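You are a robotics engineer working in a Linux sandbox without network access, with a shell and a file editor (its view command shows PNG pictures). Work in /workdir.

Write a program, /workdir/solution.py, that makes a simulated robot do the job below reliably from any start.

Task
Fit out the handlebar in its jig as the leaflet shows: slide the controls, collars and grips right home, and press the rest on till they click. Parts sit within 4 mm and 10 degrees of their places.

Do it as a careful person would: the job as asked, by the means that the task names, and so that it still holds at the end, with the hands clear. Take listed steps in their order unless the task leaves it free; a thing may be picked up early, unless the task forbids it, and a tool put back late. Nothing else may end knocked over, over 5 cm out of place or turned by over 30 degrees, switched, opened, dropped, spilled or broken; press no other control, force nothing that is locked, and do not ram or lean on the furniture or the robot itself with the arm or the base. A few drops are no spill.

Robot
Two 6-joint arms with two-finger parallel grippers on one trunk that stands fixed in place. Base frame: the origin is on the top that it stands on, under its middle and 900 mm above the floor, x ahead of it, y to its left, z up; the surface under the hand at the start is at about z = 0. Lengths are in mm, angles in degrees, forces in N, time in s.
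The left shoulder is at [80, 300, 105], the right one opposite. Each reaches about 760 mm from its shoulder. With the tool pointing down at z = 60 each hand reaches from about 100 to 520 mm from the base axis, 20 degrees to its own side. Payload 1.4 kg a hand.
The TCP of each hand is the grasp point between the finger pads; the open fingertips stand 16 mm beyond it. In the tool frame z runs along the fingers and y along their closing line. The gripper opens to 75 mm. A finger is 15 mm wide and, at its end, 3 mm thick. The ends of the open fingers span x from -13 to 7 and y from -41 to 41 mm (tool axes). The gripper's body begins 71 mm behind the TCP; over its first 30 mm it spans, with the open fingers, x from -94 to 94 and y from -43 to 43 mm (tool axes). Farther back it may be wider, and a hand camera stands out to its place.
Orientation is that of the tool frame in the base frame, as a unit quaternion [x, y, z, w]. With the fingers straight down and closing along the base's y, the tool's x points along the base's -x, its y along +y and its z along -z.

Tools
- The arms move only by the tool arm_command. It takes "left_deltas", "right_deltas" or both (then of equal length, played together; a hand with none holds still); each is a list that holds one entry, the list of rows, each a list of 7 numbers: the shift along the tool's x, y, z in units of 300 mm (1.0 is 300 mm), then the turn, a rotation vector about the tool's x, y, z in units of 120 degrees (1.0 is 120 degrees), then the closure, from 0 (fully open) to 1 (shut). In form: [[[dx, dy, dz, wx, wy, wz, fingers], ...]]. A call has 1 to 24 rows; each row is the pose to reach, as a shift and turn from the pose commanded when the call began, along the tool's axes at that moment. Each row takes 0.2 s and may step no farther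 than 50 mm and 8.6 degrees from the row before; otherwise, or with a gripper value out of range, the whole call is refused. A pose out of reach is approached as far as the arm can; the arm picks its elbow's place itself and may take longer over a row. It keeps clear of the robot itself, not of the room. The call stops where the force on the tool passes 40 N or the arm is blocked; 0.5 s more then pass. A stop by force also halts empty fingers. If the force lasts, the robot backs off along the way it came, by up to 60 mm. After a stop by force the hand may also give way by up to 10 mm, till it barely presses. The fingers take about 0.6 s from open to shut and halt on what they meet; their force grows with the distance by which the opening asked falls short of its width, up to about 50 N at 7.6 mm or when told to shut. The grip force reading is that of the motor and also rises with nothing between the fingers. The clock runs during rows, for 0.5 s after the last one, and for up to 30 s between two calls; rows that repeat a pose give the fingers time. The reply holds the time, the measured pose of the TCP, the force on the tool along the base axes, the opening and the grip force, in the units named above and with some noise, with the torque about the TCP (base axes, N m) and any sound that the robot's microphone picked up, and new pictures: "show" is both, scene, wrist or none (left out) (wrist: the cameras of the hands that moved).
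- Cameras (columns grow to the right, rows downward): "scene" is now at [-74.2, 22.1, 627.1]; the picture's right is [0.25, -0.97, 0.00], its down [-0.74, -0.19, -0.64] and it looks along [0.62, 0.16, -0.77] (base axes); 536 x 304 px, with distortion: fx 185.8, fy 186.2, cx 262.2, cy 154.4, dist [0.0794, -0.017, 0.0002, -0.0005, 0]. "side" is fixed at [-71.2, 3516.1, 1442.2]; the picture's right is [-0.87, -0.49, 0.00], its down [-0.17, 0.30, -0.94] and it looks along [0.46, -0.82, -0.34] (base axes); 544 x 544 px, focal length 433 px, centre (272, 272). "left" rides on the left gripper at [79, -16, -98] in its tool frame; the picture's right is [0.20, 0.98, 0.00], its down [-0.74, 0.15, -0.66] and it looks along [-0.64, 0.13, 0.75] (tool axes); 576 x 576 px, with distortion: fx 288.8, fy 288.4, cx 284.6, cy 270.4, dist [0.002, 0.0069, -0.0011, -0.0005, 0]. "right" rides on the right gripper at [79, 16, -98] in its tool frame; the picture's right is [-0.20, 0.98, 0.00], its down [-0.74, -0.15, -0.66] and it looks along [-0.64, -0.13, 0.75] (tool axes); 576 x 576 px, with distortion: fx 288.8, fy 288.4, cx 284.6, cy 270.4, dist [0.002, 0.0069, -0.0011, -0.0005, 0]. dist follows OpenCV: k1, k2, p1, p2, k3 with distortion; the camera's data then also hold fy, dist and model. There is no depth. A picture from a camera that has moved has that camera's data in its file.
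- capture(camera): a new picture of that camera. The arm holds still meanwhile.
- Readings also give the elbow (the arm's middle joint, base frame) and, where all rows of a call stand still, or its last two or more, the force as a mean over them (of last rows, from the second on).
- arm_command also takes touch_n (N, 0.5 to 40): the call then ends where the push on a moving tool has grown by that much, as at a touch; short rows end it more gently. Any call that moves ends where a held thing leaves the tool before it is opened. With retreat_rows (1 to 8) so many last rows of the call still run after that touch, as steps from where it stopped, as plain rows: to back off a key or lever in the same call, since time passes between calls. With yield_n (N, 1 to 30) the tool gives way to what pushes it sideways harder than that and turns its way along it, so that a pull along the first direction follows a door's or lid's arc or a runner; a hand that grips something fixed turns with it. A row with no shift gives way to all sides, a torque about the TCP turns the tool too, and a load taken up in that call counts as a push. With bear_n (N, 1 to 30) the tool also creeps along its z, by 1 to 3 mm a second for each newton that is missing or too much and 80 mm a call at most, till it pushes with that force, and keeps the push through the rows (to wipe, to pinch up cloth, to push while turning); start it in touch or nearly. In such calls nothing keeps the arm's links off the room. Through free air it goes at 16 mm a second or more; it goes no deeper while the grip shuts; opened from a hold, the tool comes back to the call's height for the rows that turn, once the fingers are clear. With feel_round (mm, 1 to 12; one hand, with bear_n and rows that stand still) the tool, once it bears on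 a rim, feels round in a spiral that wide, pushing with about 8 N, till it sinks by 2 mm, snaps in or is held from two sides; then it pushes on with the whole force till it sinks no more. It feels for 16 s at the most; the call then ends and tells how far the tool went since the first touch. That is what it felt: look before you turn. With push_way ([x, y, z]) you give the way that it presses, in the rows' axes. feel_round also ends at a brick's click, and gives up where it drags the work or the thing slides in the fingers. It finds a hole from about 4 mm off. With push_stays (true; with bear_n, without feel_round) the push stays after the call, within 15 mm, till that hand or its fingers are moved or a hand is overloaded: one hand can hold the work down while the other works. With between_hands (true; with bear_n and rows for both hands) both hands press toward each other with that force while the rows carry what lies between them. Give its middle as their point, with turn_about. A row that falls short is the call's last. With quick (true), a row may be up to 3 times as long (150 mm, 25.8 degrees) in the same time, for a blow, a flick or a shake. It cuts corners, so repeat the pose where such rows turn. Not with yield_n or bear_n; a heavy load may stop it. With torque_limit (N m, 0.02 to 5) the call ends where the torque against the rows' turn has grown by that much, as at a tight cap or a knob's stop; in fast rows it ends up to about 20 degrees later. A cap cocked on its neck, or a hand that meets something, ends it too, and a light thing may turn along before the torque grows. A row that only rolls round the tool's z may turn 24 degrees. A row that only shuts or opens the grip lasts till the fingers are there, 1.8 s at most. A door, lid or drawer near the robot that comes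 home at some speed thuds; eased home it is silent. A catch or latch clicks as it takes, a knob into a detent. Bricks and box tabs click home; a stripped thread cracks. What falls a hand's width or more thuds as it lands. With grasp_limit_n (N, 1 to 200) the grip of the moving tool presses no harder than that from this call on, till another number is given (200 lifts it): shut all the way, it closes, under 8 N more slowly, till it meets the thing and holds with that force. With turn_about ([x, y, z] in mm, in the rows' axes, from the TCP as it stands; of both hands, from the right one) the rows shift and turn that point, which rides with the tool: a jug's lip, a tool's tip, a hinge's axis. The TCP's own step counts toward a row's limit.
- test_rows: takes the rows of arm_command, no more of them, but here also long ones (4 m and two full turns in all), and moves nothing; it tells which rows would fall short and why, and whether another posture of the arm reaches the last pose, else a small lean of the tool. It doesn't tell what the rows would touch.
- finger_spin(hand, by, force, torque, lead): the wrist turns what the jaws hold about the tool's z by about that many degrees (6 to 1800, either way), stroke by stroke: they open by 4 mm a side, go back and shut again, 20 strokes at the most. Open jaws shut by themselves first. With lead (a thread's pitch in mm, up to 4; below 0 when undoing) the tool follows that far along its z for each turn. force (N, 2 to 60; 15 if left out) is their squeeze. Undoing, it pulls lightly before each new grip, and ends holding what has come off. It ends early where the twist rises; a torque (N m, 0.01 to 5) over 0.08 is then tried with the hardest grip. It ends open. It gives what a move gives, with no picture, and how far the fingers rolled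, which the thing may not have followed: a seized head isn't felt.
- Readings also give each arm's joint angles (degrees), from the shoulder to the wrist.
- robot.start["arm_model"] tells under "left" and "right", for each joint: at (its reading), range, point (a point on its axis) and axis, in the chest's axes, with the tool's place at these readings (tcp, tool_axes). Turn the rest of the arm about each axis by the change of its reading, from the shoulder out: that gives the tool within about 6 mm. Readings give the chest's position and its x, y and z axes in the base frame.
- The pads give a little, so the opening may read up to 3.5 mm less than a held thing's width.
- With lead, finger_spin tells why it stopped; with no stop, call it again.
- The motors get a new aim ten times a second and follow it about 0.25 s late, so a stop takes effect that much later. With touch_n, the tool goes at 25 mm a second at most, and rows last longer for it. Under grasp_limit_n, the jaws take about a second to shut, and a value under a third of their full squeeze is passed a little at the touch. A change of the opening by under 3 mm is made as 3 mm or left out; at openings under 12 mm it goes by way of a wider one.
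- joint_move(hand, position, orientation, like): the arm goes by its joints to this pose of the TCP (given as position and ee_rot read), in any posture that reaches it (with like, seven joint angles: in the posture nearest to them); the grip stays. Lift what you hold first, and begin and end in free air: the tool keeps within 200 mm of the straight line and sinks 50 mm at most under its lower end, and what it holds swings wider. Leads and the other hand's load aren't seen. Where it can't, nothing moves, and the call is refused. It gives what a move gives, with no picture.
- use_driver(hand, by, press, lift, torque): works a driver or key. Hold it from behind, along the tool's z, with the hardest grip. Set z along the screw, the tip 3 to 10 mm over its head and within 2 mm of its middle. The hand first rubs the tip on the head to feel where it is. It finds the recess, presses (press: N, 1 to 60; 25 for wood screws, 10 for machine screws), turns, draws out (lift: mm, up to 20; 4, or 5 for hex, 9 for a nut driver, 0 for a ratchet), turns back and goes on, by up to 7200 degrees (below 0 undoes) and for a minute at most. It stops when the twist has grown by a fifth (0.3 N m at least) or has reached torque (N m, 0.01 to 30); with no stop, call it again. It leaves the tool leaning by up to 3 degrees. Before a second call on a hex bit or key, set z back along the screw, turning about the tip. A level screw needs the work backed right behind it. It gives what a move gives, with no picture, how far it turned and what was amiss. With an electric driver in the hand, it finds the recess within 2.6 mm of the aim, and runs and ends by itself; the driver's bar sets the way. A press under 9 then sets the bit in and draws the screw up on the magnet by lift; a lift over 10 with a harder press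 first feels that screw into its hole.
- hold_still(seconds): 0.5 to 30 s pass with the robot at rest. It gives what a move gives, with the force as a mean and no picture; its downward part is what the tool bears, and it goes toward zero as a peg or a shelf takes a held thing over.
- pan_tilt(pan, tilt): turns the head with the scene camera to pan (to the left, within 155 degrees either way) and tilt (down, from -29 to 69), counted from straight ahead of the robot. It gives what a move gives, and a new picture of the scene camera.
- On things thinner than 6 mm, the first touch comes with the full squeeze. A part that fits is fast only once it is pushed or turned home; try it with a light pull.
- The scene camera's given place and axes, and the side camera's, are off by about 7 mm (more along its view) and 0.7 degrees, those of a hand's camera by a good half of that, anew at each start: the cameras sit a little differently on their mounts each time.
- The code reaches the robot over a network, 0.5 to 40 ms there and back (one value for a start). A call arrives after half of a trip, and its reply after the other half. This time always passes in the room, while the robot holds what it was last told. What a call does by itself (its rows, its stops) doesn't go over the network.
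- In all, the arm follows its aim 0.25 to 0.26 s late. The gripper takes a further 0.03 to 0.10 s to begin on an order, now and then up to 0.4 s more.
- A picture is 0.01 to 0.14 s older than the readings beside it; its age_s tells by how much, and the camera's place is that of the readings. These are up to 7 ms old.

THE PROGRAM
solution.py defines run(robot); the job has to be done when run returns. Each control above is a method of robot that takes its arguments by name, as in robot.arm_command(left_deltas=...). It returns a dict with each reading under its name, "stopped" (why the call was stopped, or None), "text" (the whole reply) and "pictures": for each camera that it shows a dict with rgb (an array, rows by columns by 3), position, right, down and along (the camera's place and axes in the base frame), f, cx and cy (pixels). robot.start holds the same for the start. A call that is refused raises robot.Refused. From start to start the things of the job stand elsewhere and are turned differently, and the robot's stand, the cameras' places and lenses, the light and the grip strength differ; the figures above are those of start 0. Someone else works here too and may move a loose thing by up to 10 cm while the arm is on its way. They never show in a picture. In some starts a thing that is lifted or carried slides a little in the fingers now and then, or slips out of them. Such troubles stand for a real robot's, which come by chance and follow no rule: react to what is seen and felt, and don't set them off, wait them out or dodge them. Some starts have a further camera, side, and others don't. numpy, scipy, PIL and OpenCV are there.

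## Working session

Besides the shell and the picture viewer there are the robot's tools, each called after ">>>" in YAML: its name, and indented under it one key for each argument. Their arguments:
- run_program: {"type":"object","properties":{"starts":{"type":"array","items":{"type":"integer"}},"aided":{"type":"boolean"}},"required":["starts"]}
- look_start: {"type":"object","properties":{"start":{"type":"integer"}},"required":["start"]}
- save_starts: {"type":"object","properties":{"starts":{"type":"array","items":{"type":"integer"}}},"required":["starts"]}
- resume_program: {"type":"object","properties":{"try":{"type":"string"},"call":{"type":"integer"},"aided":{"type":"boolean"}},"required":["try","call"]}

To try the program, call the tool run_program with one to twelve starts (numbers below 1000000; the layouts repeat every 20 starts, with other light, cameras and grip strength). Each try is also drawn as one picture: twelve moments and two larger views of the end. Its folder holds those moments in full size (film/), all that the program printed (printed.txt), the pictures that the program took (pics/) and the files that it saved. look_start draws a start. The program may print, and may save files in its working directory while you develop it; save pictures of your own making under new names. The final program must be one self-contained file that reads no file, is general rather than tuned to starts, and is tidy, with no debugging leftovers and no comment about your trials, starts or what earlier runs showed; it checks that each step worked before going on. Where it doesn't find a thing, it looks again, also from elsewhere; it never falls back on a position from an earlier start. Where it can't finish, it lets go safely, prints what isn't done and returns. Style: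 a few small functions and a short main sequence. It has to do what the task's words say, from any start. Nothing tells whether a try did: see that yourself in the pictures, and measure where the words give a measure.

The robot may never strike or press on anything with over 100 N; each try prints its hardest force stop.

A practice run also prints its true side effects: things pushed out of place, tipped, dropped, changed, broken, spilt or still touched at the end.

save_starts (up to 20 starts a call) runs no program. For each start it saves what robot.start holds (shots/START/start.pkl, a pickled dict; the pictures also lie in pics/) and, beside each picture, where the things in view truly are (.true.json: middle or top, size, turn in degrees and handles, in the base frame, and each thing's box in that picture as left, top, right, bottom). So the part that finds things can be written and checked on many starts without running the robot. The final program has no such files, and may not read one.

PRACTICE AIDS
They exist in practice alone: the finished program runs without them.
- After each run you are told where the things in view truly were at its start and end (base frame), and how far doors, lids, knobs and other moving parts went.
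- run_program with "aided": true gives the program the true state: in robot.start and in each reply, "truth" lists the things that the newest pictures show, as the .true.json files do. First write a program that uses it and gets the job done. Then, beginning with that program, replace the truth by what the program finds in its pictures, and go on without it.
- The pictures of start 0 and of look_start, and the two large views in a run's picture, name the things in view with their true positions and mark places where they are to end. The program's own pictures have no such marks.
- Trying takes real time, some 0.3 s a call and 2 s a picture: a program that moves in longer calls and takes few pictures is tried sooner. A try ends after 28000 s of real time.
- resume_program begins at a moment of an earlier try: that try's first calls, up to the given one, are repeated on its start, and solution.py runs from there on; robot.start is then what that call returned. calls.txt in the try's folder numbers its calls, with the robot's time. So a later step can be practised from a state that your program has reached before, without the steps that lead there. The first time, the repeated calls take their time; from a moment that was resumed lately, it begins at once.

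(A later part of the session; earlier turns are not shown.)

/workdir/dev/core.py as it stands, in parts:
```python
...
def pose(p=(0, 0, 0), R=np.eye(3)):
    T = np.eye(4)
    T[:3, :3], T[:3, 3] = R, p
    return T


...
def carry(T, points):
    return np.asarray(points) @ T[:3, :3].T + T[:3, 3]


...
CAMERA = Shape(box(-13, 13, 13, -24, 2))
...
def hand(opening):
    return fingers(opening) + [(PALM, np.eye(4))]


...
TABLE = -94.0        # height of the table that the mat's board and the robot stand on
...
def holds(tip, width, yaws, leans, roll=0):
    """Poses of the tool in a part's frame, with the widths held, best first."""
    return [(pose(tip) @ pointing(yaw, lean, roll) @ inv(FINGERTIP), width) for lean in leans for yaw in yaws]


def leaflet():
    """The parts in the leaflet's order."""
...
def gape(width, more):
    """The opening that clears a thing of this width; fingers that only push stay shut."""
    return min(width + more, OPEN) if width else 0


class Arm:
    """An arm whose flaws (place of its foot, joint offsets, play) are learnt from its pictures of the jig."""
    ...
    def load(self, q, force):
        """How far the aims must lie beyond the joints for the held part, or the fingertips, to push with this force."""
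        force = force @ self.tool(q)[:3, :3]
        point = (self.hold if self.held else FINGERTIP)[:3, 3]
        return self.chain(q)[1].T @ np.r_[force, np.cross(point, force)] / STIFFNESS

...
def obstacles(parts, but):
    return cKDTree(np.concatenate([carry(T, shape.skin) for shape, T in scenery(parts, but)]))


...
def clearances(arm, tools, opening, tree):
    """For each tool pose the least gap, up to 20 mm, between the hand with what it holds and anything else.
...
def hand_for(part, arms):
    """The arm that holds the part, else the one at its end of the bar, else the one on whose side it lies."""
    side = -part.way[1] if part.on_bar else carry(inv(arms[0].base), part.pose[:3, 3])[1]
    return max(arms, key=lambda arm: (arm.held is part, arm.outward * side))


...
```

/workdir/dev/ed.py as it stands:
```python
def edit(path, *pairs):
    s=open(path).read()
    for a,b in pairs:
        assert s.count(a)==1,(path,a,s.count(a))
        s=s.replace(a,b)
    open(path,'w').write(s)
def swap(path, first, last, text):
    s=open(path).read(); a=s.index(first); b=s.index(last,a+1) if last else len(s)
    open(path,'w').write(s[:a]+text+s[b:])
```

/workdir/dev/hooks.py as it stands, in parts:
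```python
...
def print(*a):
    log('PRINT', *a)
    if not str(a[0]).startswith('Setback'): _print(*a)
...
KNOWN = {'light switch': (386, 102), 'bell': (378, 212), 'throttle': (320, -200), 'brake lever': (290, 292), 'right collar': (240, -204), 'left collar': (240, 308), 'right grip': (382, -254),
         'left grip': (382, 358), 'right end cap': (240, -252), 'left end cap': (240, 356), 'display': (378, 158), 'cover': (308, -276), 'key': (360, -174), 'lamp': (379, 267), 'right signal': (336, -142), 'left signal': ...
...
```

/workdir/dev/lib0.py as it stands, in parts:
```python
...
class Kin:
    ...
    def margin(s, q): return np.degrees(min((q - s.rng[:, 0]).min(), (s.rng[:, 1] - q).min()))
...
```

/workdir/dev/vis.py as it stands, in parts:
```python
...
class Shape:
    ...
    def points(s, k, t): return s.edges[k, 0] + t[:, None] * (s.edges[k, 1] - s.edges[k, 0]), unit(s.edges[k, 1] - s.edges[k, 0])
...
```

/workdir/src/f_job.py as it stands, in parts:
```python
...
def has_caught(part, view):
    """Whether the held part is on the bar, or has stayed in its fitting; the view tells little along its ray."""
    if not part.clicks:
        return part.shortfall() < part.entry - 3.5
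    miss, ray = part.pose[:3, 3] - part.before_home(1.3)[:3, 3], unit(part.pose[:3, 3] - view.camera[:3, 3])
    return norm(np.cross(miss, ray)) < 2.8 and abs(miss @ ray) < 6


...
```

```bash
cd /workdir && cat src/f_job.py
```

```text
# ---------------------------------------------------------------- moving among the things

HOVER = 32           # height over its hold from which the hand comes down on a part
LOOKOUTS = [(-25, 170, 81, -75, 30), (-30, 100, 111, -10, 22), (-20, 230, 96, 0, 20), (-15, 300, 55, -10, 15)]


def station(arm, x, y, z, yaw, lean):
    """A pose of the tool; y and yaw count toward the arm's own side."""
    return pose((x, y * arm.outward, z)) @ pointing(yaw * arm.outward, lean)


def obstacles(parts, but):
    return cKDTree(np.concatenate([carry(T, shape.skin) for shape, T in scenery(parts, but)]))


def before_leaflet(points):
    return AHEAD + (points[..., 2] - MAT) / 5 - points[..., 0]


def motor_gap(arm, T):
    """The gap between the leaflet and the motor that stands out from the wrist, away from the arm's foot."""
    away = (carry(T, WRIST) - carry(arm.base, arm.foot[:3, 3])) * (1, 1, 0)
    motor = carry(T, WRIST) + 54 * unit(away - away @ T[:3, 2] * T[:3, 2])
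    return before_leaflet(motor) - 36 if LEAFLET[0] - 30 < motor[1] < LEAFLET[1] + 30 else np.inf


def clearances(arm, tools, opening, tree):
    """For each tool pose the least gap, up to 20 mm, between the hand with what it holds and anything else.

    The farther a point of the hand is from the fingertips, the less surely its place is known.
    """
    solids = hand(opening) + [(CAMERA, arm.mount)] + ([(arm.held.shape, arm.hold)] if arm.held else [])
    points = np.concatenate([carry(T, shape.skin[::5 if shape is PALM else 2]) for shape, T in solids])
    margins, points = np.clip(-points[:, 2] / 12, 0, 4), np.array([carry(T, points) for T in tools])
    gaps = tree.query(points, distance_upper_bound=24)[0] - margins, points[..., 2] - MAT, before_leaflet(points)
    return np.minimum(np.min(gaps, axis=(0, 2)), [motor_gap(arm, T) for T in tools]).clip(max=20)


def travel(arm, goal, parts):
    """Takes the tool to the goal by the first way that is clear: direct, or up, over and down."""
    def over(q, height, ahead):
        T = arm.tool(q)
        return arm.joints(pose((min(T[0, 3], ahead), T[1, 3], max(T[2, 3], height)), T[:3, :3]), q)
    end, tree, ways = arm.joints(goal), obstacles(parts, arm.held), []
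    for height, ahead in [(height, x) for height in (MAT, -20, 20, 50, 80, 110) for x in (AHEAD, 70)]:
        stops = [arm.q, over(arm.q, height, ahead), over(end, height, ahead), end]
        path = np.concatenate([arm.line(first, last) for first, last in zip(stops, stops[1:])])
        tools = np.array([arm.tool(q) for q in path])
        gaps = clearances(arm, tools, max(arm.opening, arm.asked), tree)
        wanted = np.min([gaps[i] + norm(tools[:, :3, 3] - tools[i, :3, 3], axis=1) / 4 for i in (0, -1)], 0).clip(max=18)
        ways.append((np.maximum(wanted - 1 - gaps, 0).sum(), gaps, path))
        if ways[-1][0] == 0:
            break
    _, gaps, path = min(ways, key=lambda way: way[0])
    if gaps.min() < min(gaps[0], gaps[-1], 8) - 3:
        raise Setback("there is no clear way for the hand")
    arm.follow(path, np.where(gaps < 17, 12, 30))


def withdraw(arm):
    arm.move(shifted(arm.tool(), UP * 25 - arm.tool()[:3, 2] * 15))


def park(arms, parts):
    for arm in arms:
        goal = arm.base @ station(arm, 230, 340, 180, -20, 20)
        if not arm.held and norm(between(arm.tool(), goal)[:3]) > 30:
            travel(arm, goal, parts)


# ---------------------------------------------------------------- finding everything

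def locate(arm):
    """Looks for the jig from high up, from one place after another. Returns the view that shows it."""
    arm.move(arm.base @ station(arm, 230, 300, 190, 0, 20), pace=25)
    for y in (50, 170, -40, 290):
        arm.move(arm.base @ station(arm, 215, y, 205, -20, 25), pace=30)
        view = View(arm)
        find_jig(arm, view)
        if arm.located:
            see_jig(arm, view, [])
            return view
    raise Setback("the jig is not to be seen")


def tour(arm, parts, aside=0):
    views = [] if arm.located else [locate(arm)]
    for x, y, *rest in LOOKOUTS:
        travel(arm, station(arm, x + aside, y + aside, *rest), parts)
        views.append(look(arm, parts))
    park([arm], parts)
    return views


def survey(arms, parts):
    """Finds the parts whose places aren't known, the coloured ones first; for any that is missing it looks again."""
    views = []
    for aside in (0, 35):
        views += [view for arm in arms for view in tour(arm, parts, aside)]
        for part in sorted(parts, key=lambda part: np.ptp(part.colours[0]) < 0.1):
            if part.pose is None and not find(part, views, parts, 0) and aside:
                find(part, views, parts, 180)
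        if all(part.pose is not None for part in parts):
            return


# ---------------------------------------------------------------- picking

def plan_hold(arm, part, parts):
    """The hold, its width and the part's final pose that leave the most room at both ends, and a view of the part."""
    def room(T, away, opening):
        leeway = min(arm.leeway(T), arm.leeway(shifted(T, away))) - 2
        return min(leeway, clearances(arm, [T, shifted(T, away)], opening, tree).min()) if leeway > 0 else 0

    def in_view(T, at):
        eye = inv(T @ arm.mount)
        blockers = [(shape, eye @ there) for shape, there in scenery(parts, part)]
        return 1.1 - hidden(carry(eye @ at, part.shape.skin[::5]), blockers).mean()
    tree, plans, part.pose = obstacles(parts, part), [], part.levelled()
    for rank, (hold, width) in enumerate(choices := part.choices()):
        start = part.pose @ hold
        first = min(room(start, UP * HOVER, gape(width, 16)), 7)
        first *= in_view(shifted(start, UP * HOVER), part.pose) * in_view(start, part.pose)
        for spin in range(0, 360, 30) if part.round and first > 0 else [0]:
            home = part.home @ turn("z", spin)
            second = min(room(home @ hold, -part.way * (part.entry + 15), gape(width, 8)), 5)
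            if first > 0 and second > 0:
                strain = min(arm.leeway(home @ hold, part.way * 28 * part.clicks) - 5, 0) / 3
                view = in_view(home @ hold, home) ** 3 * (0.5 if spin else 1)
                plans.append((np.log(first * second * view) + strain - rank / len(choices) / 2, hold, width, home))
    if not plans:
        part.pose = part.pose if part.engaged() else None
        raise Setback(f"there is no room to take the {part.name}")
    return max(plans, key=lambda plan: plan[0])[1:]


def reach_for(arm, part, parts):
    """Brings the fingers round the part. They come down only once they are seen to be right above it."""
    hold, arm.width, part.home = plan_hold(arm, part, parts)
    arm.work, arm.asked = part, gape(arm.width, 16)
    travel(arm, shifted(part.pose @ hold, UP * HOVER), parts)
    for _ in range(3):
        if not see_part(arm, part, part.unsure(7, 10), parts) and not part.engaged():
            part.pose = None
            raise Setback(f"the {part.name} is not where it was")
        above = shifted(part.pose @ hold, UP * HOVER)
        off = norm(between(arm.tool(), above)[:3])
        if off > 2.5:
            arm.move(above, pace=6)
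        if off < 10:
            break
    for attempt in range(3):
        arm.move(part.pose @ hold, pace=6, shake=1.3 * (attempt > 1 or part.round))
        see_part(arm, part, part.unsure(2.5, 3), parts)
        if norm(between(arm.tool(), part.pose @ hold)[:3]) < (1.4 if part.round else 2):
            break
    return hold


def pick(arm, part, parts):
    hold = reach_for(arm, part, parts)
    arm.grip(arm.width - 2.5 if part.soft else 0)
    if not -5 < arm.opening - arm.width < 1.6:
        raise Setback(f"the fingers missed the {part.name}")
    arm.held, arm.hold = part, inv(arm.tool()) @ part.pose
    arm.hold[1, 3] = inv(hold)[1, 3]
    if not part.engaged():
        part.taken_at = part.pose
        arm.move(shifted(arm.tool(), UP * HOVER))
    look(arm, parts)


def back_up(arm, part, parts):
    """Sets the shut fingertips against the back of a part that only lacks its click."""
    hold = reach_for(arm, part, parts)
    if not part.engaged():
        raise Setback(f"the {part.name} has come off")
    play({arm: arm.course(arm.way_to(shifted(part.pose @ hold, 7 * part.way)), 2)}, wait=2)


# ---------------------------------------------------------------- fitting

def align(arm, target, parts):
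    """Brings the held part to the target in free air, by eye."""
    part = arm.held
    for attempt in range(4):
        arm.move(target @ inv(arm.hold), pace=6, shake=1.5 * (attempt > 0))
        look(arm, parts)
        miss = carry(part.pose, part.nose) - carry(target, part.nose)
        if norm(np.cross(miss, part.way)) < 1 and norm(between(part.pose, target)[3:]) < 0.035:
            return


def pushing(arm, target, force, pace, shake=0.0):
    """The course that takes the held part toward the target, pushing with this force."""
    return {arm: arm.course(arm.way_to(target @ inv(arm.hold)), pace, force, shake)}


def thread(arm, part, parts):
    """Puts the held part over the bar's end. Later tries feel their way down across the end, a little to each side."""
    aim = np.array([(0, 0, 1.5, -1.5, 3, -3)[part.tries % 6], 0, -0.8 * (part.shape in (COLLAR, GRIP, CAP))])
    on, sweep = shifted(part.before_home(max(part.entry - 6, 0)), aim), UP * 4 * (part.tries > 0)
    align(arm, shifted(part.before_home(part.entry + 7), aim + sweep), parts)
    if part.tries:
        play(pushing(arm, shifted(on, sweep), 2 * part.way, 6))
        play(pushing(arm, shifted(on, -sweep), 2 * part.way, 0.7))
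    play(pushing(arm, on, 2 * part.way, 6, shake=1.6), wait=2)
    if part.clicks:
        play(pushing(arm, shifted(part.home, -2 * UP), 2.5 * part.way - 1.5 * UP, 3, shake=1.5), wait=2)


def insert(arm, part, parts):
    """Dips an edge of the held part past the socket's rim, draws it against the rim's wall and sets the part level.

    Then it tugs the part aside, which takes it off the rim if it isn't in.
    """
    def dipped(edge):
        slope, nose = np.minimum(1.5 / foot, 0.12) * edge, carry(part.home, part.nose)
        return pose(nose + UP * (RIM - 1.5)) @ twist((0, 0, 0, -slope[1], slope[0], 0)) @ pose(-nose) @ part.home

    def room(edge):
        T = shifted(dipped(edge), UP * 6) @ inv(arm.hold)
        return min(arm.leeway(T) - 3, clearances(arm, [T], arm.opening, tree)[0])
    foot, tree = part.shape.skin[part.shape.skin[:, 2] < part.nose[2] + 0.1, :2].max(0), obstacles(parts, part)
    back, aside = unit(arm.tool()[:2, :2].T)
    edges = [-1.4 * back, 1.4 * back] if part.round else [(1, 1), (1, -1), (-1, 1), (-1, -1)]
    edge = sorted(edges, key=room, reverse=True)[part.tries % len(edges)]
    T, wall = dipped(edge), np.r_[edge, 0] * (-1 if part.shape is COVER else 1)
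    align(arm, shifted(T, UP * 11 - 2.5 * wall), parts)
    draw(arm, T, wall)
    play(pushing(arm, part.before_home(1.2), wall - 4 * UP, 3, shake=1.6))
    aside = np.r_[aside, 0] * np.copysign(1, aside @ wall[:2])
    play(pushing(arm, shifted(part.before_home(1.2), 3 * aside), 1.5 * aside - 2.5 * UP, 3, shake=1.5), wait=1)


def draw(arm, T, wall):
    play(pushing(arm, shifted(T, -2.5 * wall), -2 * UP, 3), wait=1)
    play(pushing(arm, shifted(T, wall), 2.2 * wall - 3.5 * UP, 4, shake=1.5))


def has_caught(part, view):
    """Whether the held part is on the bar, or has stayed in its fitting; the view tells little along its ray."""
    if not part.clicks:
        return part.shortfall() < part.entry - 3.5
    miss, ray = part.pose[:3, 3] - part.before_home(1.3)[:3, 3], unit(part.pose[:3, 3] - view.camera[:3, 3])
    return norm(np.cross(miss, ray)) < 2.8 and abs(miss @ ray) < 6


def engage(arm, part, parts):
    """Gets the held part on the bar or into its socket."""
    part.caught = False
    travel(arm, part.before_home(part.entry + 20) @ inv(arm.hold), parts)
    look(arm, parts)
    for _ in range(6):
        (thread if part.on_bar else insert)(arm, part, parts)
        part.tries += 1
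        part.caught = has_caught(part, look(arm, parts))
        if part.engaged():
            return
        part.caught = False
    raise Setback(f"the {part.name} does not go on")


def slide(arm, part, parts):
    """Slides the held part along the bar till it is home, pushing harder where it sticks."""
    force = 2
    while force < 13:
        left = part.shortfall()
        goal = max(left - (14 if left > part.entry - 10 else 48), 0)
        force = force if goal else max(force, 5)
        play(pushing(arm, part.before_home(goal), force * part.way, 8, shake=1.5 * (force > 2)), wait=2)
        look(arm, parts)
        if not goal and part.shortfall() < 1.8:
            return
        if not goal or part.shortfall() > (left + goal) / 2:
            force += 2.5
    if not part.seated():
        raise Setback(f"the {part.name} sticks on the bar")


def clicked(step):
    return sum(part.heard for part in step) >= sum(part.clicks for part in step)


def bear(arms, force):
    """Pushes the held parts on from where the joints stand. The arms stop by themselves at what they can't bear."""
    with suppress(Setback):
        play({arm: arm.course([arm.q], 6 if force else 15, force * arm.work.way) for arm in arms}, wait=2)


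def press(arms, step):
    """Presses the held parts harder and harder till they click, and lets the arms unbend again."""
    for force in (11, 16, 21, 26, 31, 36):
        if not clicked(step):
            bear(arms, force)
    bear(arms, 0)
    bear(arms, 0)


def let_go(arm, part, parts):
    """Opens the fingers, draws back, and looks where the part sits."""
    arm.release()
    withdraw(arm)
    see_part(arm, part, part.unsure(2.5, 3), parts)


def fit(arms, step, parts):
    """Fits the parts of a step, one for each of these arms, going on from wherever they are."""
    for arm, part in zip(arms, step):
        if not arm.held:
            (back_up if part.clicks and part.engaged() else pick)(arm, part, parts)
        if not part.engaged():
            engage(arm, part, parts)
    if step[0].clicks:
        press(arms, step)
    else:
        slide(arms[0], step[0], parts)
    for arm, part in zip(arms, step):
        part.pose = part.home
        let_go(arm, part, parts)
    if not (clicked(step) and all(part.seated() for part in step)):
        raise Setback(f"the {step[0].name} is not home")
    for part in step:
        part.pose, part.fitted = part.at_rest(), True


def straighten(arm, part, parts):
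    """Turns the brake lever back up in the play of its ring, with a light grip that leaves it home."""
    hold, arm.width = part.holds[0]
    arm.work, arm.asked = None, gape(arm.width, 16)
    travel(arm, shifted(part.pose @ hold, UP * HOVER), parts)
    for height in (HOVER, 0, 0):
        look(arm, parts)
        arm.move(shifted(part.pose @ hold, UP * height), pace=6)
    arm.grip(0, newtons=7)
    play({arm: arm.course(arm.way_to(turn("y", -5) @ arm.tool()), 1, np.array([-2, 0, -1]), shake=1.2)}, wait=1)
    arm.release()
    withdraw(arm)
```

```bash
cd /workdir && cat dev/sim.py; cat dev/hooks.py; cat dev/full.py; cat mk.sh
```

```text
# offline kinematic stand-in: perfect arm, no pictures; checks planning only.  usage: sim.py exp [start]
import pickle,time,sys,os
os.chdir('/tmp')
exec(open('/workdir/dev/core.py').read())
class R:
    start=pickle.load(open('/workdir/shots/%s/start.pkl'%(sys.argv[2] if len(sys.argv)>2 else 0),'rb')); Refused=Exception
_course=Arm.course; ROWS=[0]; N=[0]
def course(s,path,pace,force=np.zeros(3),shake=0):
    c=_course(s,path,pace,force,shake); s.next=np.array(path[-1]); P=[s.chain(a)[0] for a in [s.aim,*c]]; ROWS[0]+=len(c)+5; N[0]+=1+len(c)//22
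    st=np.array([between(A,B) for A,B in zip(P,P[1:])]); assert norm(st[:,:3],axis=1).max()<50 and norm(st[:,3:],axis=1).max()<0.15,st
    m=np.degrees(np.minimum(c-s.limits[:,0],s.limits[:,1]-c).min(0))
    if m.min()<0.1: print('   AT LIMIT',m,force)
    if norm(force)==36 and VERB: print('   36N load deg',np.degrees(s.load(s.next,force)),'margin',m)
    if np.ndim(pace) and VERB: print('   travel',s.side,len(c),'rows top',max(s.tool(q)[2,3] for q in path).round(),'to',s.tool(s.next)[:3,3],round(s.leeway(s.tool(s.next))))
    s.f=norm(force); return c
Arm.course=course; VERB='-v' in sys.argv
def play(courses,wait=0,**o):
    for a,c in courses.items():
        a.aim=c[-1]; a.q=getattr(a,'next',a.q); a.opening=a.asked or max(a.width-1.5,0)
        if a.held and getattr(a,'f',0)>=30 and ('-p' not in sys.argv or not a.width): a.held.heard=1
class View:
    def __init__(s,arm): ROWS[0]+=4; N[0]+=1; s.camera=arm.tool()@arm.mount
    def measure(s,shape,guess,*a): return guess,1
    def shown(s,*a): return 1
def stand(s): ROWS[0]+=4; N[0]+=1; s.aim=s.q
Arm.stand=stand
def see_jig(*a): pass
def find_jig(arm,view): arm.base=pose((-250,-70,TABLE)); arm.located=True
def find(p,*a): p.pose=pose(np.r_[np.subtract(KNOWN[p.name],(250,70)),0],p.home[:3,:3])@p.lying; return True
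exec(open('/workdir/dev/hooks.py').read()); exec(open(f'/workdir/dev/{sys.argv[1]}.py').read())
def log(*a):
    if a[0] in('PLAN','SETBACK in'): _print('t%.0f n%d'%(ROWS[0]*0.2,N[0]),*a)
t0=time.time(); experiment(R); print('sim s',ROWS[0]*0.2,'calls',N[0],'cpu',time.time()-t0)


# ================= dev hooks
import pickle, time, traceback
np.set_printoptions(precision=1, suppress=True, linewidth=220)
LOG = open('log.txt', 'w'); REC = []; FITS = []; CALL = [0]; LAST = {'r': {}}; ARMS = {}; TRUTH = {}
_print = print
def log(*a): _print(f'[{CALL[0]}]', *a, file=LOG, flush=True)
SHAPES = {id(v): k for k, v in list(globals().items()) if isinstance(v, Shape)}; SHAPES.update({id(v): k for k, v in FINGERS.items()})
class Spy:
    def __init__(s, robot): s.robot, s.start, s.Refused = robot, robot.start, robot.Refused
    def __getattr__(s, name):
        def call(**kw):
            CALL[0] += 1
            t = time.time(); r = getattr(s.robot, name)(**kw); LAST['r'] = r; r['wall'] = (t, time.time())
            r['aims'] = {k: (a.aim.copy(), a.sag.copy()) for k, a in ARMS.items()}
            REC.append((name, kw, {k: ({c: {a: b for a, b in p.items() if a != 'rgb'} for c, p in v.items()} if k == 'pictures' else v) for k, v in r.items()}))
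            extra = [l for l in r['text'].split('\n') if l.strip() and not l.startswith(('time', 'left_', 'right_', 'chest', 'head pan', 'left joints', 'right joints', 'stops so far'))]
            if extra or name != 'arm_command': log('TEXT', name[:5], ' | '.join(extra)[:130], 'F', r['left_force'], r['right_force'])
            if CALL[0] % 100 == 0: dump()
            return r
        return call
_init = Arm.__init__
def init(s, robot, side): _init(s, robot, side); ARMS[side] = s
Arm.__init__ = init
_fit = Picture.fit
def fit_(s, group, guess, spread, others):
    out = _fit(s, group, guess, spread, others); nm = lambda g: [(SHAPES.get(id(a), 'GRIP'), T) for a, T in g]
    if not LAST.get('finding'): FITS.append(dict(call=CALL[0], group=nm(group), guess=guess, spread=spread, others=nm(others), out=out))
    return out
Picture.fit = fit_
def v6(T):
    v = between(np.eye(4), T); return np.r_[v[:3], np.degrees(v[3:])]
def truth(part):
    key = part.name.split()[-1]
    c = [t for t in LAST['r'].get('truth') or [] if key in t['name'] and (key not in ('grip', 'display') or t['name'].split()[-1] == key)]
    c.sort(key=lambda t: norm(np.array(t['centre']) - [250, 70, 94] - part.pose[:3, 3]))
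    if not c: return ''
    sk = carry(part.pose, part.shape.skin); mid = (sk.min(0) + sk.max(0)) / 2
    return f"true-est {np.array(c[0]['centre']) - [250, 70, 94] - mid} yaw {c[0]['yaw']} tilt {c[0]['tilt']}"
def tell(arm, part, tag):
    qs = ' '.join(('j' if f['group'][0][0] == 'JIG' else '') + '%d' % (100 * f['out'][2]) for f in FITS[-5:] if f['call'] == CALL[0])
    rel = np.r_[part.pose[:3, 3] - part.home[:3, 3], v6(pose(R=part.pose[:3, :3] @ part.home[:3, :3].T))[3:]]
    log(f"{tag} {part.name} q {qs} rel", rel, 'tcp', carry(inv(part.pose), arm.tool()[:3, 3]), 'f', arm.force, 'op', arm.opening, truth(part))
def wrap(name, after=None, before=None):
    f = globals()[name]
    def g(*a, **k):
        if before: before(*a, **k)
        try: out = f(*a, **k)
        except Setback as e: log('SETBACK in', name, e); raise
        if after: after(out, *a, **k)
        return out
    globals()[name] = g
wrap('see_held', lambda out, arm, *a: tell(arm, arm.held, 'held'))
wrap('see_part', lambda out, arm, part, *a: tell(arm, part, 'seen' if out else 'UNSEEN'))
def found(out, part, *a):
    LAST['finding'] = False
    if not out: return log('MISSING', part.name)
    e = min((part.pose[:2, 3] - np.subtract(v, (250, 70)) for k, v in KNOWN.items() if k == part.name or 'signal' in k and 'signal' in part.name), key=norm)
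    log('found', part.name, e, round((heading(part.pose) - heading(part.home) + 180) % 360 - 180))
wrap('find', found, lambda *a: LAST.update(finding=True))
wrap('plan_hold', lambda out, arm, part, parts: log('PLAN', part.name, arm.side, 't', LAST['r'].get('time'), 'lean', round(np.degrees(np.arccos(-out[0][2, 2]))), 'yaw', [round(np.degrees(np.arctan2(-T[0, 1], T[1, 1]))) for T in (part.pose @ out[0], out[2] @ out[0])], out[1]))
for _n in ('pick', 'thread', 'slide', 'press', 'let_go', 'insert', 'recover', 'survey', 'park', 'inspect', 'put_away', 'back_up', 'straighten'):
    if _n in globals(): wrap(_n, None, None if _n == 'park' else lambda *a, _n=_n: log('>>', _n))
def print(*a):
    log('PRINT', *a)
    if not str(a[0]).startswith('Setback'): _print(*a)
def dump():
    pickle.dump(dict(rec=REC, fits=FITS), open('rec.pkl', 'wb'))
KNOWN = {'light switch': (386, 102), 'bell': (378, 212), 'throttle': (320, -200), 'brake lever': (290, 292), 'right collar': (240, -204), 'left collar': (240, 308), 'right grip': (382, -254),
         'left grip': (382, 358), 'right end cap': (240, -252), 'left end cap': (240, 356), 'display': (378, 158), 'cover': (308, -276), 'key': (360, -174), 'lamp': (379, 267), 'right signal': (336, -142), 'left signal': (388, -142)}
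main = globals().get('run')
def run(robot):
    t0 = time.process_time()
    try: experiment(Spy(robot))
    except Exception: log(traceback.format_exc()); _print(traceback.format_exc()[-200:])
    log('END cpu', time.process_time() - t0, 'time', LAST['r'].get('time')); dump()
def which(robot): return int(round(robot.start['left_position'][2] * 10 + robot.start['right_position'][2] * 10))
def experiment(robot): main(robot)
#!/bin/bash
cd /workdir; cat src/[a-g]_*.py > dev/core.py
if [ -n "$1" ]; then cat dev/core.py dev/hooks.py dev/$1.py > solution.py; else cat src/*.py > solution.py; fi
python -m py_compile solution.py
```

```bash
cd /workdir && export OMP_NUM_THREADS=1 OPENBLAS_NUM_THREADS=1 && cat dev/t38.py | head -40; ls dev | tr '\n' ' '; ls tries 2>/dev/null | tail -5; ls
```

```text
import pickle; exec(open('/workdir/dev/core.py').read()); np.set_printoptions(precision=1,suppress=True,linewidth=200)
exec('KNOWN'+open('/workdir/dev/hooks.py').read().split('\nKNOWN')[1].split('\nmain')[0])
class R: start=pickle.load(open('/workdir/shots/0/start.pkl','rb'))
parts=leaflet(); arms=[Arm(R,s) for s in ('right','left')]
for a in arms: a.base=pose((-250,-70,TABLE))
for p in parts: p.pose=pose(np.r_[np.subtract(KNOWN[p.name],(250,70)),0],p.home[:3,:3])@p.lying
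for p in parts:
    arm=hand_for(p,arms); hold,w,home=plan_hold(arm,p,parts); tree=obstacles(parts,p)
    A,B=p.pose@hold,home@hold
    print('%-13s'%p.name,'motor %.0f clear %.1f leeway %.0f | end clear %.1f leeway %.0f'%(min(motor_gap(arm,A),99),clearances(arm,[A],gape(w,16),tree)[0],arm.leeway(A),clearances(arm,[B],gape(w,10),tree)[0],arm.leeway(B,p.way*28*p.clicks)))
    if p.name in('display','lamp'):
        for h,w in p.holds:
            A,B=p.pose@h,home@h
            print('     ',round(heading(h@turn('y',180))),round(np.degrees(np.arccos(-h[2,2]))),'motor %.0f clear %.1f leeway %.0f | end clear %.1f leeway %.0f'%(min(motor_gap(arm,A),99),clearances(arm,[A],gape(w,16),tree)[0],arm.leeway(A),clearances(arm,[B],gape(w,10),tree)[0],arm.leeway(B,p.way*28*p.clicks))) if arm.leeway(A)>0 else 0
    p.pose=p.home=home
print()
for p in parts: p.pose=pose(np.r_[np.subtract(KNOWN[p.name],(250,70)),0],leaflet()[parts.index(p)].home[:3,:3])@p.lying
for p in parts:
    arm=hand_for(p,arms)
    if p.name in ('light switch','brake lever','display'):
      for hold,w in p.holds[:3]:
        for g in (16,10):
          for k,(sh,T) in enumerate(hand(gape(w,g))+[(CAMERA,arm.mount)]):
            pts=carry(p.pose@hold@T,sh.skin)
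            for o,To in scenery(parts,p):
                d,i=cKDTree(carry(To,o.skin)).query(pts)
                if d.min()<4: print(p.name,round(np.degrees(np.arccos(-hold[2,2]))),g,'solid',k,'at',sh.skin[d.argmin()],'world',pts[d.argmin()],'%.1f'%d.min())
    p.pose=p.home
ba.py ba1.pkl ba2.pkl ba3.pkl cam1.pkl cam2.pkl cams3.pkl core.py crop.py dry.py e1.py e2.py e3.py e4.py e5.py e6.py ed.py ex1.py ex2.py ex3.py ex4.py fing.pkl fing.py full.py hooks.py jl.py jq.py lg.sh lib0.py m0.png m1.png model0.py model1.py montage.py o.png o2.png rp.py s0_left.png s0_right.png s0_scene.png s10_left.png s10_right.png s10_scene.png s11_left.png s11_right.png s11_scene.png s12_left.png s12_right.png s12_scene.png s13_left.png s13_right.png s13_scene.png s14_left.png s14_right.png s14_scene.png s15_left.png s15_right.png s15_scene.png s16_left.png s16_right.png s16_scene.png s17_left.png s17_right.png s17_scene.png s18_left.png s18_right.png s18_scene.png s19_left.png s19_right.png s19_scene.png s1_left.png s1_right.png s1_scene.png s2_left.png s2_right.png s2_scene.png s3_left.png s3_right.png s3_scene.png s4_left.png s4_right.png s4_scene.png s5_left.png s5_right.png s5_scene.png s6_left.png s6_right.png s6_scene.png s7_left.png s7_right.png s7_scene.png s8_left.png s8_right.png s8_scene.png s9_left.png s9_right.png s9_scene.png scene.py sim.py smoke.py src_v1 src_v2 src_v3 src_v4 sv sv.py t1.py t10.py t11.py t12.py t13.py t14.py t15.py t16.py t17.py t18.py t19.py t2.py t20.py t21.py t22.py t23.py t24.py t25.py t26.py t27.py t28.py t29.py t3.py t30.py t31.py t32.py t33.py t34.py t35.py t36.py t37.py t38.py t39.py t4.py t40.py t41.py t42.py t43.py t44.py t45.py t46.py t47.py t48.py t49.py t5.py t50.py t51.py t52.py t53.py t54.py t55.py t56.py t57.py t6.py t7.py t8.py t9.py tools.py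 view.py vis.py NOTES.md
__pycache__
dev
mk.sh
pics
runs
shots
solution.py
src
start0
```

```bash
cd /workdir && export OMP_NUM_THREADS=1 OPENBLAS_NUM_THREADS=1 && cat > dev/t58.py <<'E'
import pickle; exec(open('/workdir/dev/core.py').read()); np.set_printoptions(precision=1,suppress=True,linewidth=200)
exec('KNOWN'+open('/workdir/dev/hooks.py').read().split('\nKNOWN')[1].split('\nmain')[0])
class R: start=pickle.load(open('/workdir/shots/0/start.pkl','rb'))
parts=leaflet(); arms=[Arm(R,s) for s in ('right','left')]
for a in arms: a.base=pose((-250,-70,TABLE))
for p in parts: p.pose=pose(np.r_[np.subtract(KNOWN[p.name],(250,70)),0],p.home[:3,:3])@p.lying
def worst(arm,T,op,tree):
    out=[]
    for nm,(sh,at) in zip(('f+','f-','palm','cam'),hand(op)+[(CAMERA,arm.mount)]):
        loc=carry(at,sh.skin); d=tree.query(carry(T,loc),distance_upper_bound=40)[0]; i=d.argmin()
        if d[i]<8: out.append('%s %.1f z%.0f'%(nm,d[i],loc[i,2]))
    return ' '.join(out)
for p in parts:
    arm=hand_for(p,arms); tree=obstacles(parts,p)
    for hold,w in p.holds[:3]:
        A,B=p.pose@hold,p.home@hold
        print('%-13s'%p.name,'clear %.1f'%clearances(arm,[A],gape(w,16),tree)[0],worst(arm,A,gape(w,16),tree),'| end %.1f'%clearances(arm,[B],gape(w,8),tree)[0],worst(arm,B,gape(w,8),tree))
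    p.pose=p.home
E
python dev/t58.py
```

```text
light switch  clear -1.5 f+ 2.2 z-46 | end 5.2 f- 5.2 z12
light switch  clear -3.1 f+ 0.9 z-47 | end 5.5 f- 5.5 z12
light switch  clear -3.6 f+ 0.4 z-48 | end 6.0 f- 5.9 z14
bell          clear 8.8  | end 16.0 
throttle      clear 12.0  | end 6.0 f- 6.0 z12
brake lever   clear -1.6 f- 0.4 z-29 | end 4.4 f- 4.4 z1
brake lever   clear -1.9 f- 0.6 z-29 | end 4.0 f- 4.0 z1
right collar  clear 11.4  | end 4.8 f+ 5.4 z14 f- 4.7 z14
right collar  clear 12.1  | end 4.5 f+ 4.7 z12 f- 4.5 z12
right collar  clear 6.2  | end 4.7 f+ 3.9 z16 f- 4.5 z14
left collar   clear 9.9  | end 2.3 f+ 2.3 z12 f- 4.5 z14
left collar   clear 2.4 f+ 5.4 z-37 | end 1.0 f+ 1.0 z12 f- 4.2 z14
left collar   clear -2.3 f+ 1.5 z-47 palm 6.0 z-62 | end 0.7 f+ 0.7 z12 f- 4.0 z14
right grip    clear 8.3  | end 9.4 
left grip     clear 8.0  | end 9.4 
right end cap clear 8.2  | end 6.8 f+ 6.7 z9 f- 6.8 z12
right end cap clear 8.3  | end 5.9 f+ 5.7 z9 f- 5.9 z12
right end cap clear 8.4  | end 5.1 f+ 4.9 z9 f- 5.1 z12
left end cap  clear 10.4  | end 6.8 f+ 6.7 z9 f- 6.8 z12
left end cap  clear 11.0  | end 5.9 f+ 5.7 z9 f- 5.9 z12
left end cap  clear 11.2  | end 5.1 f+ 4.9 z9 f- 5.1 z12
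display       clear -2.9 f- 0.4 z-43 | end 5.5 f+ 4.7 z16 f- 5.6 z16
display       clear 2.4  | end 5.5 f+ 4.7 z16 f- 5.6 z16
display       clear -0.8 f- 2.2 z-37 | end 4.8 f+ 4.5 z16 f- 4.8 z14
cover         clear 6.8  | end 4.8 f+ 5.1 z14 f- 4.8 z16
cover         clear 6.8  | end 5.1 f+ 5.6 z16 f- 4.9 z16
cover         clear 6.6  | end 4.0 f+ 4.0 z14 f- 4.0 z14
key           clear -0.2 cam 3.7 z-86 | end 4.2 f+ 4.3 z9 f- 4.2 z9
key           clear -1.4  | end 1.0 f+ 5.9 z16 f- 1.0 z12
key           clear 8.7  | end 0.8 f+ 6.0 z16 f- 0.7 z14
lamp          clear 0.8  | end 3.8 f- 3.7 z1
lamp          clear 14.2  | end 3.8 f+ 3.7 z1
lamp          clear 13.1  | end 2.9 f- 3.3 z-4
right signal  clear 0.7 cam 2.2 z-86 | end 6.9 f+ 7.0 z-4
right signal  clear 9.8  | end 2.6 f+ 2.8 z1
right signal  clear 9.8  | end 2.8 f+ 3.1 z-4
left signal   clear -17.0  | end 6.9 f+ 7.1 z16 f- 7.3 z1
left signal   clear -29.7  | end 5.1 f+ 7.1 z16 f- 5.5 z-4
left signal   clear -19.3  | end 8.1 f+ 7.1 z16
```

```bash
cd /workdir && export OMP_NUM_THREADS=1 OPENBLAS_NUM_THREADS=1 && python - <<'E'
exec(open('/workdir/dev/ed.py').read())
edit('/workdir/src/f_job.py',
("""anything else.

    The farther a point of the hand is from the fingertips, the less surely its place is known.
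    \"\"\"""","""anything else.

    The place of the hand's body is less surely known than that of the fingers, so it keeps a margin.
    \"\"\""""),
("np.clip(-points[:, 2] / 12, 0, 4)","3 * (points[:, 2] < -60)"))
E
./mk.sh full && python dev/sim.py full 0 2>&1 | tail -30; python dev/t38.py | tail -12
```

```text
t41 n24 PLAN light switch right t None lean 20 yaw [90, 90] 39.8
t89 n50 PLAN bell left t None lean 15 yaw [-90, -90] 37.2
t134 n76 PLAN throttle right t None lean 38 yaw [90, 90] 51.4
t177 n101 PLAN brake lever left t None lean 36 yaw [-90, -90] 58.2
t221 n126 PLAN right collar right t None lean 20 yaw [90, 90] 31.4
t261 n150 PLAN left collar left t None lean 20 yaw [-90, -90] 31.4
t301 n174 PLAN right grip right t None lean 20 yaw [90, 90] 32.6
t342 n197 PLAN left grip left t None lean 20 yaw [-90, -90] 32.6
t379 n219 PLAN right end cap right t None lean 30 yaw [90, 90] 31.4
t403 n232 PLAN left end cap left t None lean 18 yaw [-90, -90] 31.4
t466 n268 PLAN display left t None lean 20 yaw [-90, -90] 49.6
Giving up: the display could not be fitted.
Not fitted: display, cover, key, lamp, right signal, left signal
sim s 1258.4 calls 576 cpu 14.295726776123047
light switch 25 16 solid 0 at [  6.3  23.3 -47.2] world [82.6  0.1 -5.4] 0.9
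light switch 25 10 solid 0 at [  6.3  23.8 -48.2] world [85.1 -0.3 -4.5] 3.4
light switch 30 16 solid 0 at [  4.1  23.8 -48.2] world [82.  -3.1 -6.3] 0.4
light switch 30 10 solid 0 at [  6.3  25.  -50.4] world [83.9 -6.1 -5.6] 1.9
brake lever 36 16 solid 1 at [-45.4 -11.5 -28.7] world [  4.5 210.1   3.2] 0.4
brake lever 36 10 solid 1 at [-45.4 -11.5 -28.7] world [  7.5 210.1   3.2] 0.4
brake lever 34 16 solid 1 at [-45.4  -7.7 -28.7] world [  8.3 207.9   2.7] 0.6
brake lever 34 10 solid 1 at [-45.4 -11.5 -28.7] world [  7.5 207.9   2.7] 0.3
display 10 16 solid 1 at [-58.4 -21.2 -43. ] world [74.  40.1 -4.7] 0.4
display 10 10 solid 1 at [-45.6 -20.4 -40.9] world [77.8 52.3 -8.9] 0.6
display 20 16 solid 1 at [-52.8 -14.1 -36.8] world [81.1 55.9 -5.1] 2.2
display 20 10 solid 1 at [-52.8 -16.4 -36.8] world [81.8 55.9 -5.1] 2.3
```

```bash
cd /workdir && export OMP_NUM_THREADS=1 OPENBLAS_NUM_THREADS=1 && python - <<'E'
exec(open('/workdir/dev/ed.py').read())
edit('/workdir/dev/sim.py',
("""        if a.held and getattr(a,'f',0)>=30 and ('-p' not in sys.argv or not a.width): a.held.heard=1""",
"""        if a.work and getattr(a,'f',0)>=30 and ('-p' not in sys.argv or not a.width): a.work.heard=1"""),
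("def see_jig(*a): pass","def see_jig(*a): pass\ndef has_caught(*a): return True"))
E
python dev/sim.py full 0 2>&1 | tail -12; python dev/sim.py full 0 -p 2>&1 | tail -32
```

```text
t301 n174 PLAN right grip right t None lean 20 yaw [90, 90] 32.6
t342 n197 PLAN left grip left t None lean 20 yaw [-90, -90] 32.6
t379 n219 PLAN right end cap right t None lean 30 yaw [90, 90] 31.4
t403 n232 PLAN left end cap left t None lean 18 yaw [-90, -90] 31.4
t466 n268 PLAN display left t None lean 20 yaw [-90, -90] 49.6
t520 n295 PLAN cover right t None lean 20 yaw [0, 0] 53.8
t570 n321 PLAN key right t None lean 20 yaw [60, 0] 13.6
t629 n348 PLAN lamp left t None lean 20 yaw [-90, -90] 32
t682 n375 PLAN right signal right t None lean 20 yaw [60, 60] 19.2
t736 n403 PLAN left signal right t None lean 30 yaw [30, 0] 19.2
All parts are fitted.
sim s 823.0 calls 444 cpu 23.990245580673218
t41 n24 PLAN light switch right t None lean 20 yaw [90, 90] 39.8
t89 n50 PLAN bell left t None lean 15 yaw [-90, -90] 37.2
t134 n76 PLAN throttle right t None lean 38 yaw [90, 90] 51.4
t177 n101 PLAN brake lever left t None lean 36 yaw [-90, -90] 58.2
t221 n126 PLAN right collar right t None lean 20 yaw [90, 90] 31.4
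t261 n150 PLAN left collar left t None lean 20 yaw [-90, -90] 31.4
t301 n174 PLAN right grip right t None lean 20 yaw [90, 90] 32.6
t342 n197 PLAN left grip left t None lean 20 yaw [-90, -90] 32.6
t379 n219 PLAN right end cap right t None lean 30 yaw [90, 90] 31.4
t403 n232 PLAN left end cap left t None lean 18 yaw [-90, -90] 31.4
t472 n273 PLAN right end cap right t None lean 33 yaw [0, 0] 0
t482 n278 PLAN left end cap left t None lean 33 yaw [0, 0] 0
t529 n306 PLAN display left t None lean 20 yaw [-90, -90] 49.6
t586 n335 PLAN display left t None lean 10 yaw [-45, -45] 0
t612 n352 PLAN cover right t None lean 20 yaw [0, 0] 53.8
t672 n382 PLAN cover left t None lean 10 yaw [-45, -45] 0
t699 n399 PLAN key right t None lean 20 yaw [60, 0] 13.6
t762 n429 PLAN key left t None lean 10 yaw [-60, -60] 0
t788 n445 PLAN lamp left t None lean 20 yaw [-90, -90] 32
t843 n474 PLAN lamp left t None lean 10 yaw [-45, -45] 0
t869 n491 PLAN right signal right t None lean 20 yaw [60, 60] 19.2
t932 n523 PLAN right signal left t None lean 10 yaw [-45, -45] 0
t962 n540 PLAN left signal right t None lean 30 yaw [30, 0] 19.2
t1029 n571 PLAN left signal left t None lean 10 yaw [-30, -30] 0
All parts are fitted.
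sim s 1079.6000000000001 calls 600 cpu 29.158491849899292
```

```bash
cd /workdir && tail -n 30 dev/e5.py dev/e6.py; ls runs | sed 's/_start.*//' | uniq -c | tail -8; cat dev/t31.py; cat dev/lg.sh
```

```text
==> dev/e5.py <==
def robot_start(arm): return arm.robot.start
def experiment(robot):
    arms, parts = [Arm(robot, side) for side in ("right", "left")], leaflet()
    survey(arms, parts); n = which(robot)
    for i, part in enumerate(parts):
        if part.on_bar and 'VERB' not in globals(): continue
        arm = arms[int(part.way[1] < 0 if part.on_bar else carry(inv(arms[0].base), part.pose[:3, 3])[1] > 0)]
        for other in arms:
            if other is not arm and not other.held: park(other, parts)
        try:
            pick(arm, part, parts)
            travel(arm, part.before_home(part.entry + 16) @ inv(arm.hold), parts); look(arm, parts)
            if part.on_bar:
                thread(arm, part, parts)
                press([arm]) if part.clicks else slide(arm, part, parts)
            else:
                LAST['snap'] = False
                for k in range(6):
                    way = (by_tilt, by_eye, by_feel)[(n + i + k // 2) % 3]
                    way(arm, part, parts, k); log('WAY', part.name, way.__name__, k, part.engaged(), '%.1f' % part.shortfall())
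                    if part.engaged(): break
                if not LAST['snap']: press([arm])
            ease([arm]); look(arm, parts); let_go(arm, parts)
        except Setback as e:
            log('SETBACK', e); print(part.name, e)
            try:
                play({arm: arm.course([arm.q], 6)}, wait=2); look(arm, parts)
                arm.grip(arm.width + 7); arm.held = None; arm.move(shifted(arm.tool(), UP * 40)); see_part(arm, part, part.pose, doubt(3, 4), parts)
            except Setback as e: log('SETBACK again', e); return
    for arm in arms: park(arm, parts)

==> dev/e6.py <==
def experiment(robot):
    arms, parts = [Arm(robot, side) for side in ("right", "left")], leaflet()
    survey(arms, parts)
    for p in parts[:8]: p.pose=p.home
    for arm,part in zip(arms,parts[8:10]):
        tree=obstacles(parts,part)
        for lean in (20,30,35,40,45):
            for roll in (0,10,20,-10):
                hold=holds((0,1,-3.5),31,[-90],[lean],roll)[0][0]; q=arm.joints(part.home@hold)
                print(arm.side,lean,roll,'pick lw %.0f gap %.1f'%(arm.leeway(part.pose@hold),clearances(arm,[part.pose@hold],43,tree)[0]),'home lw %.0f %.0f'%(arm.leeway(part.home@hold),arm.leeway(part.home@hold,part.way*30)),'q',np.degrees(q).round(),'load',np.degrees(arm.load(q,part.way*30)).round())
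    print(np.degrees(arm.limits).T)
      2 009
      4 010
     12 011
     12 012
     12 013
     12 014
      3 015
     12 017
# per part: attempts, opening at thread, true-est errors at last look before each first thread/insert push, time taken
import re,sys,collections,glob,numpy as np
T=collections.defaultdict(list)
for d in sorted(glob.glob(f'/workdir/runs/{sys.argv[1]}_*/log.txt')):
    L=open(d).read().split('\n'); part=None; n=collections.Counter(); D={}; OP={}; pk={}; last=None
    for i,l in enumerate(L):
        m=re.match(r'\[(\d+)\] PLAN (.*) (left|right) t',l)
        if m: part=m[2]
        m=re.match(r'\[(\d+)\] (held|seen) (.*) q .* op ([\d.]+) true-est \[(.*)\]',l)
        if m:
            v=np.array(m[5].split(),float)
            if m[2]=='seen' and part not in D: pk[part]=v
            if m[2]=='held' and n[part]==1 and part not in D: D[part]=v; OP[part]=m[4]
        if '>> thread' in l or '>> insert' in l: n[part]+=1
    for p in D: T[p].append((d[-10:-8],n[p],OP[p],D[p],pk.get(p)))
for p,v in T.items():
    E=np.array([x[3] for x in v]); P=np.array([x[4] for x in v]); f=lambda a:'%4.1f %4.1f %4.1f'%tuple(a)
    print('%-13s tries %-26s'%(p,' '.join(str(x[1]) for x in v)),'d',f(np.median(E,0)),'sd',f(E.std(0)),'| pick',f(np.median(P,0)),'sd',f(P.std(0)), ' '.join(x[2] for x in v) if 'grip' in p else '')
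#!/bin/bash
# lg.sh run lo hi [step]
awk -v lo=$2 -v hi=$3 '{n=$1; gsub(/[][]/,"",n); if (n+0>=lo && n+0<=hi) print}' /workdir/runs/$1/log.txt | grep -v -E "survey|TEXT stops so far: [0-9]+$" | sed 's/light switch/switch/; s/brake lever/brake/; s/right /R/; s/left /L/; s/  */ /g; s/\[ /[/g; s/true-est/d/; s/\.0 tilt/ t/; s/yaw //' | cut -c1-${W:-190}
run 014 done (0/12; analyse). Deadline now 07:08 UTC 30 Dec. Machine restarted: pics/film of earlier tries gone
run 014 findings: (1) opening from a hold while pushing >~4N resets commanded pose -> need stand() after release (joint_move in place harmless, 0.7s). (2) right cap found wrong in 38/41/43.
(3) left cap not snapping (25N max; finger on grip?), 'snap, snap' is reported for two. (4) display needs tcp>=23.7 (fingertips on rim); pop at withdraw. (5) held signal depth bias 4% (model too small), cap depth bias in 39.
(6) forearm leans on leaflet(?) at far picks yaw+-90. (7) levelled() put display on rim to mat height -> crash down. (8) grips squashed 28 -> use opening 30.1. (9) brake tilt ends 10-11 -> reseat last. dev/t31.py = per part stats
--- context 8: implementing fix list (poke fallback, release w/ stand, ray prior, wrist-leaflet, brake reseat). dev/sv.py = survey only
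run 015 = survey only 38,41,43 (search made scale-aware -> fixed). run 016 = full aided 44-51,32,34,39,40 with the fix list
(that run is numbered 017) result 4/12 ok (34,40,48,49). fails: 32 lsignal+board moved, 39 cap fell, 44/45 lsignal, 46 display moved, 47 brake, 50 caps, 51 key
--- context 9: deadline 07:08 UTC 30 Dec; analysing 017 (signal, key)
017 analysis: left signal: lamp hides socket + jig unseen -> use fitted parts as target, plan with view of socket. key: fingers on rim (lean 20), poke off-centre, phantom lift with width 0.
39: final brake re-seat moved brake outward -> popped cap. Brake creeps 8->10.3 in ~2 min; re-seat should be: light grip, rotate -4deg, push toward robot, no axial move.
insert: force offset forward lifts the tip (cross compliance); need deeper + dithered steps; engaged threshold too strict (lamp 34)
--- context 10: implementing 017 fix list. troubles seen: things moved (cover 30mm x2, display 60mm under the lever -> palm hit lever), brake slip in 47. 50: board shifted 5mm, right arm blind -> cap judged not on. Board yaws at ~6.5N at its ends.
```

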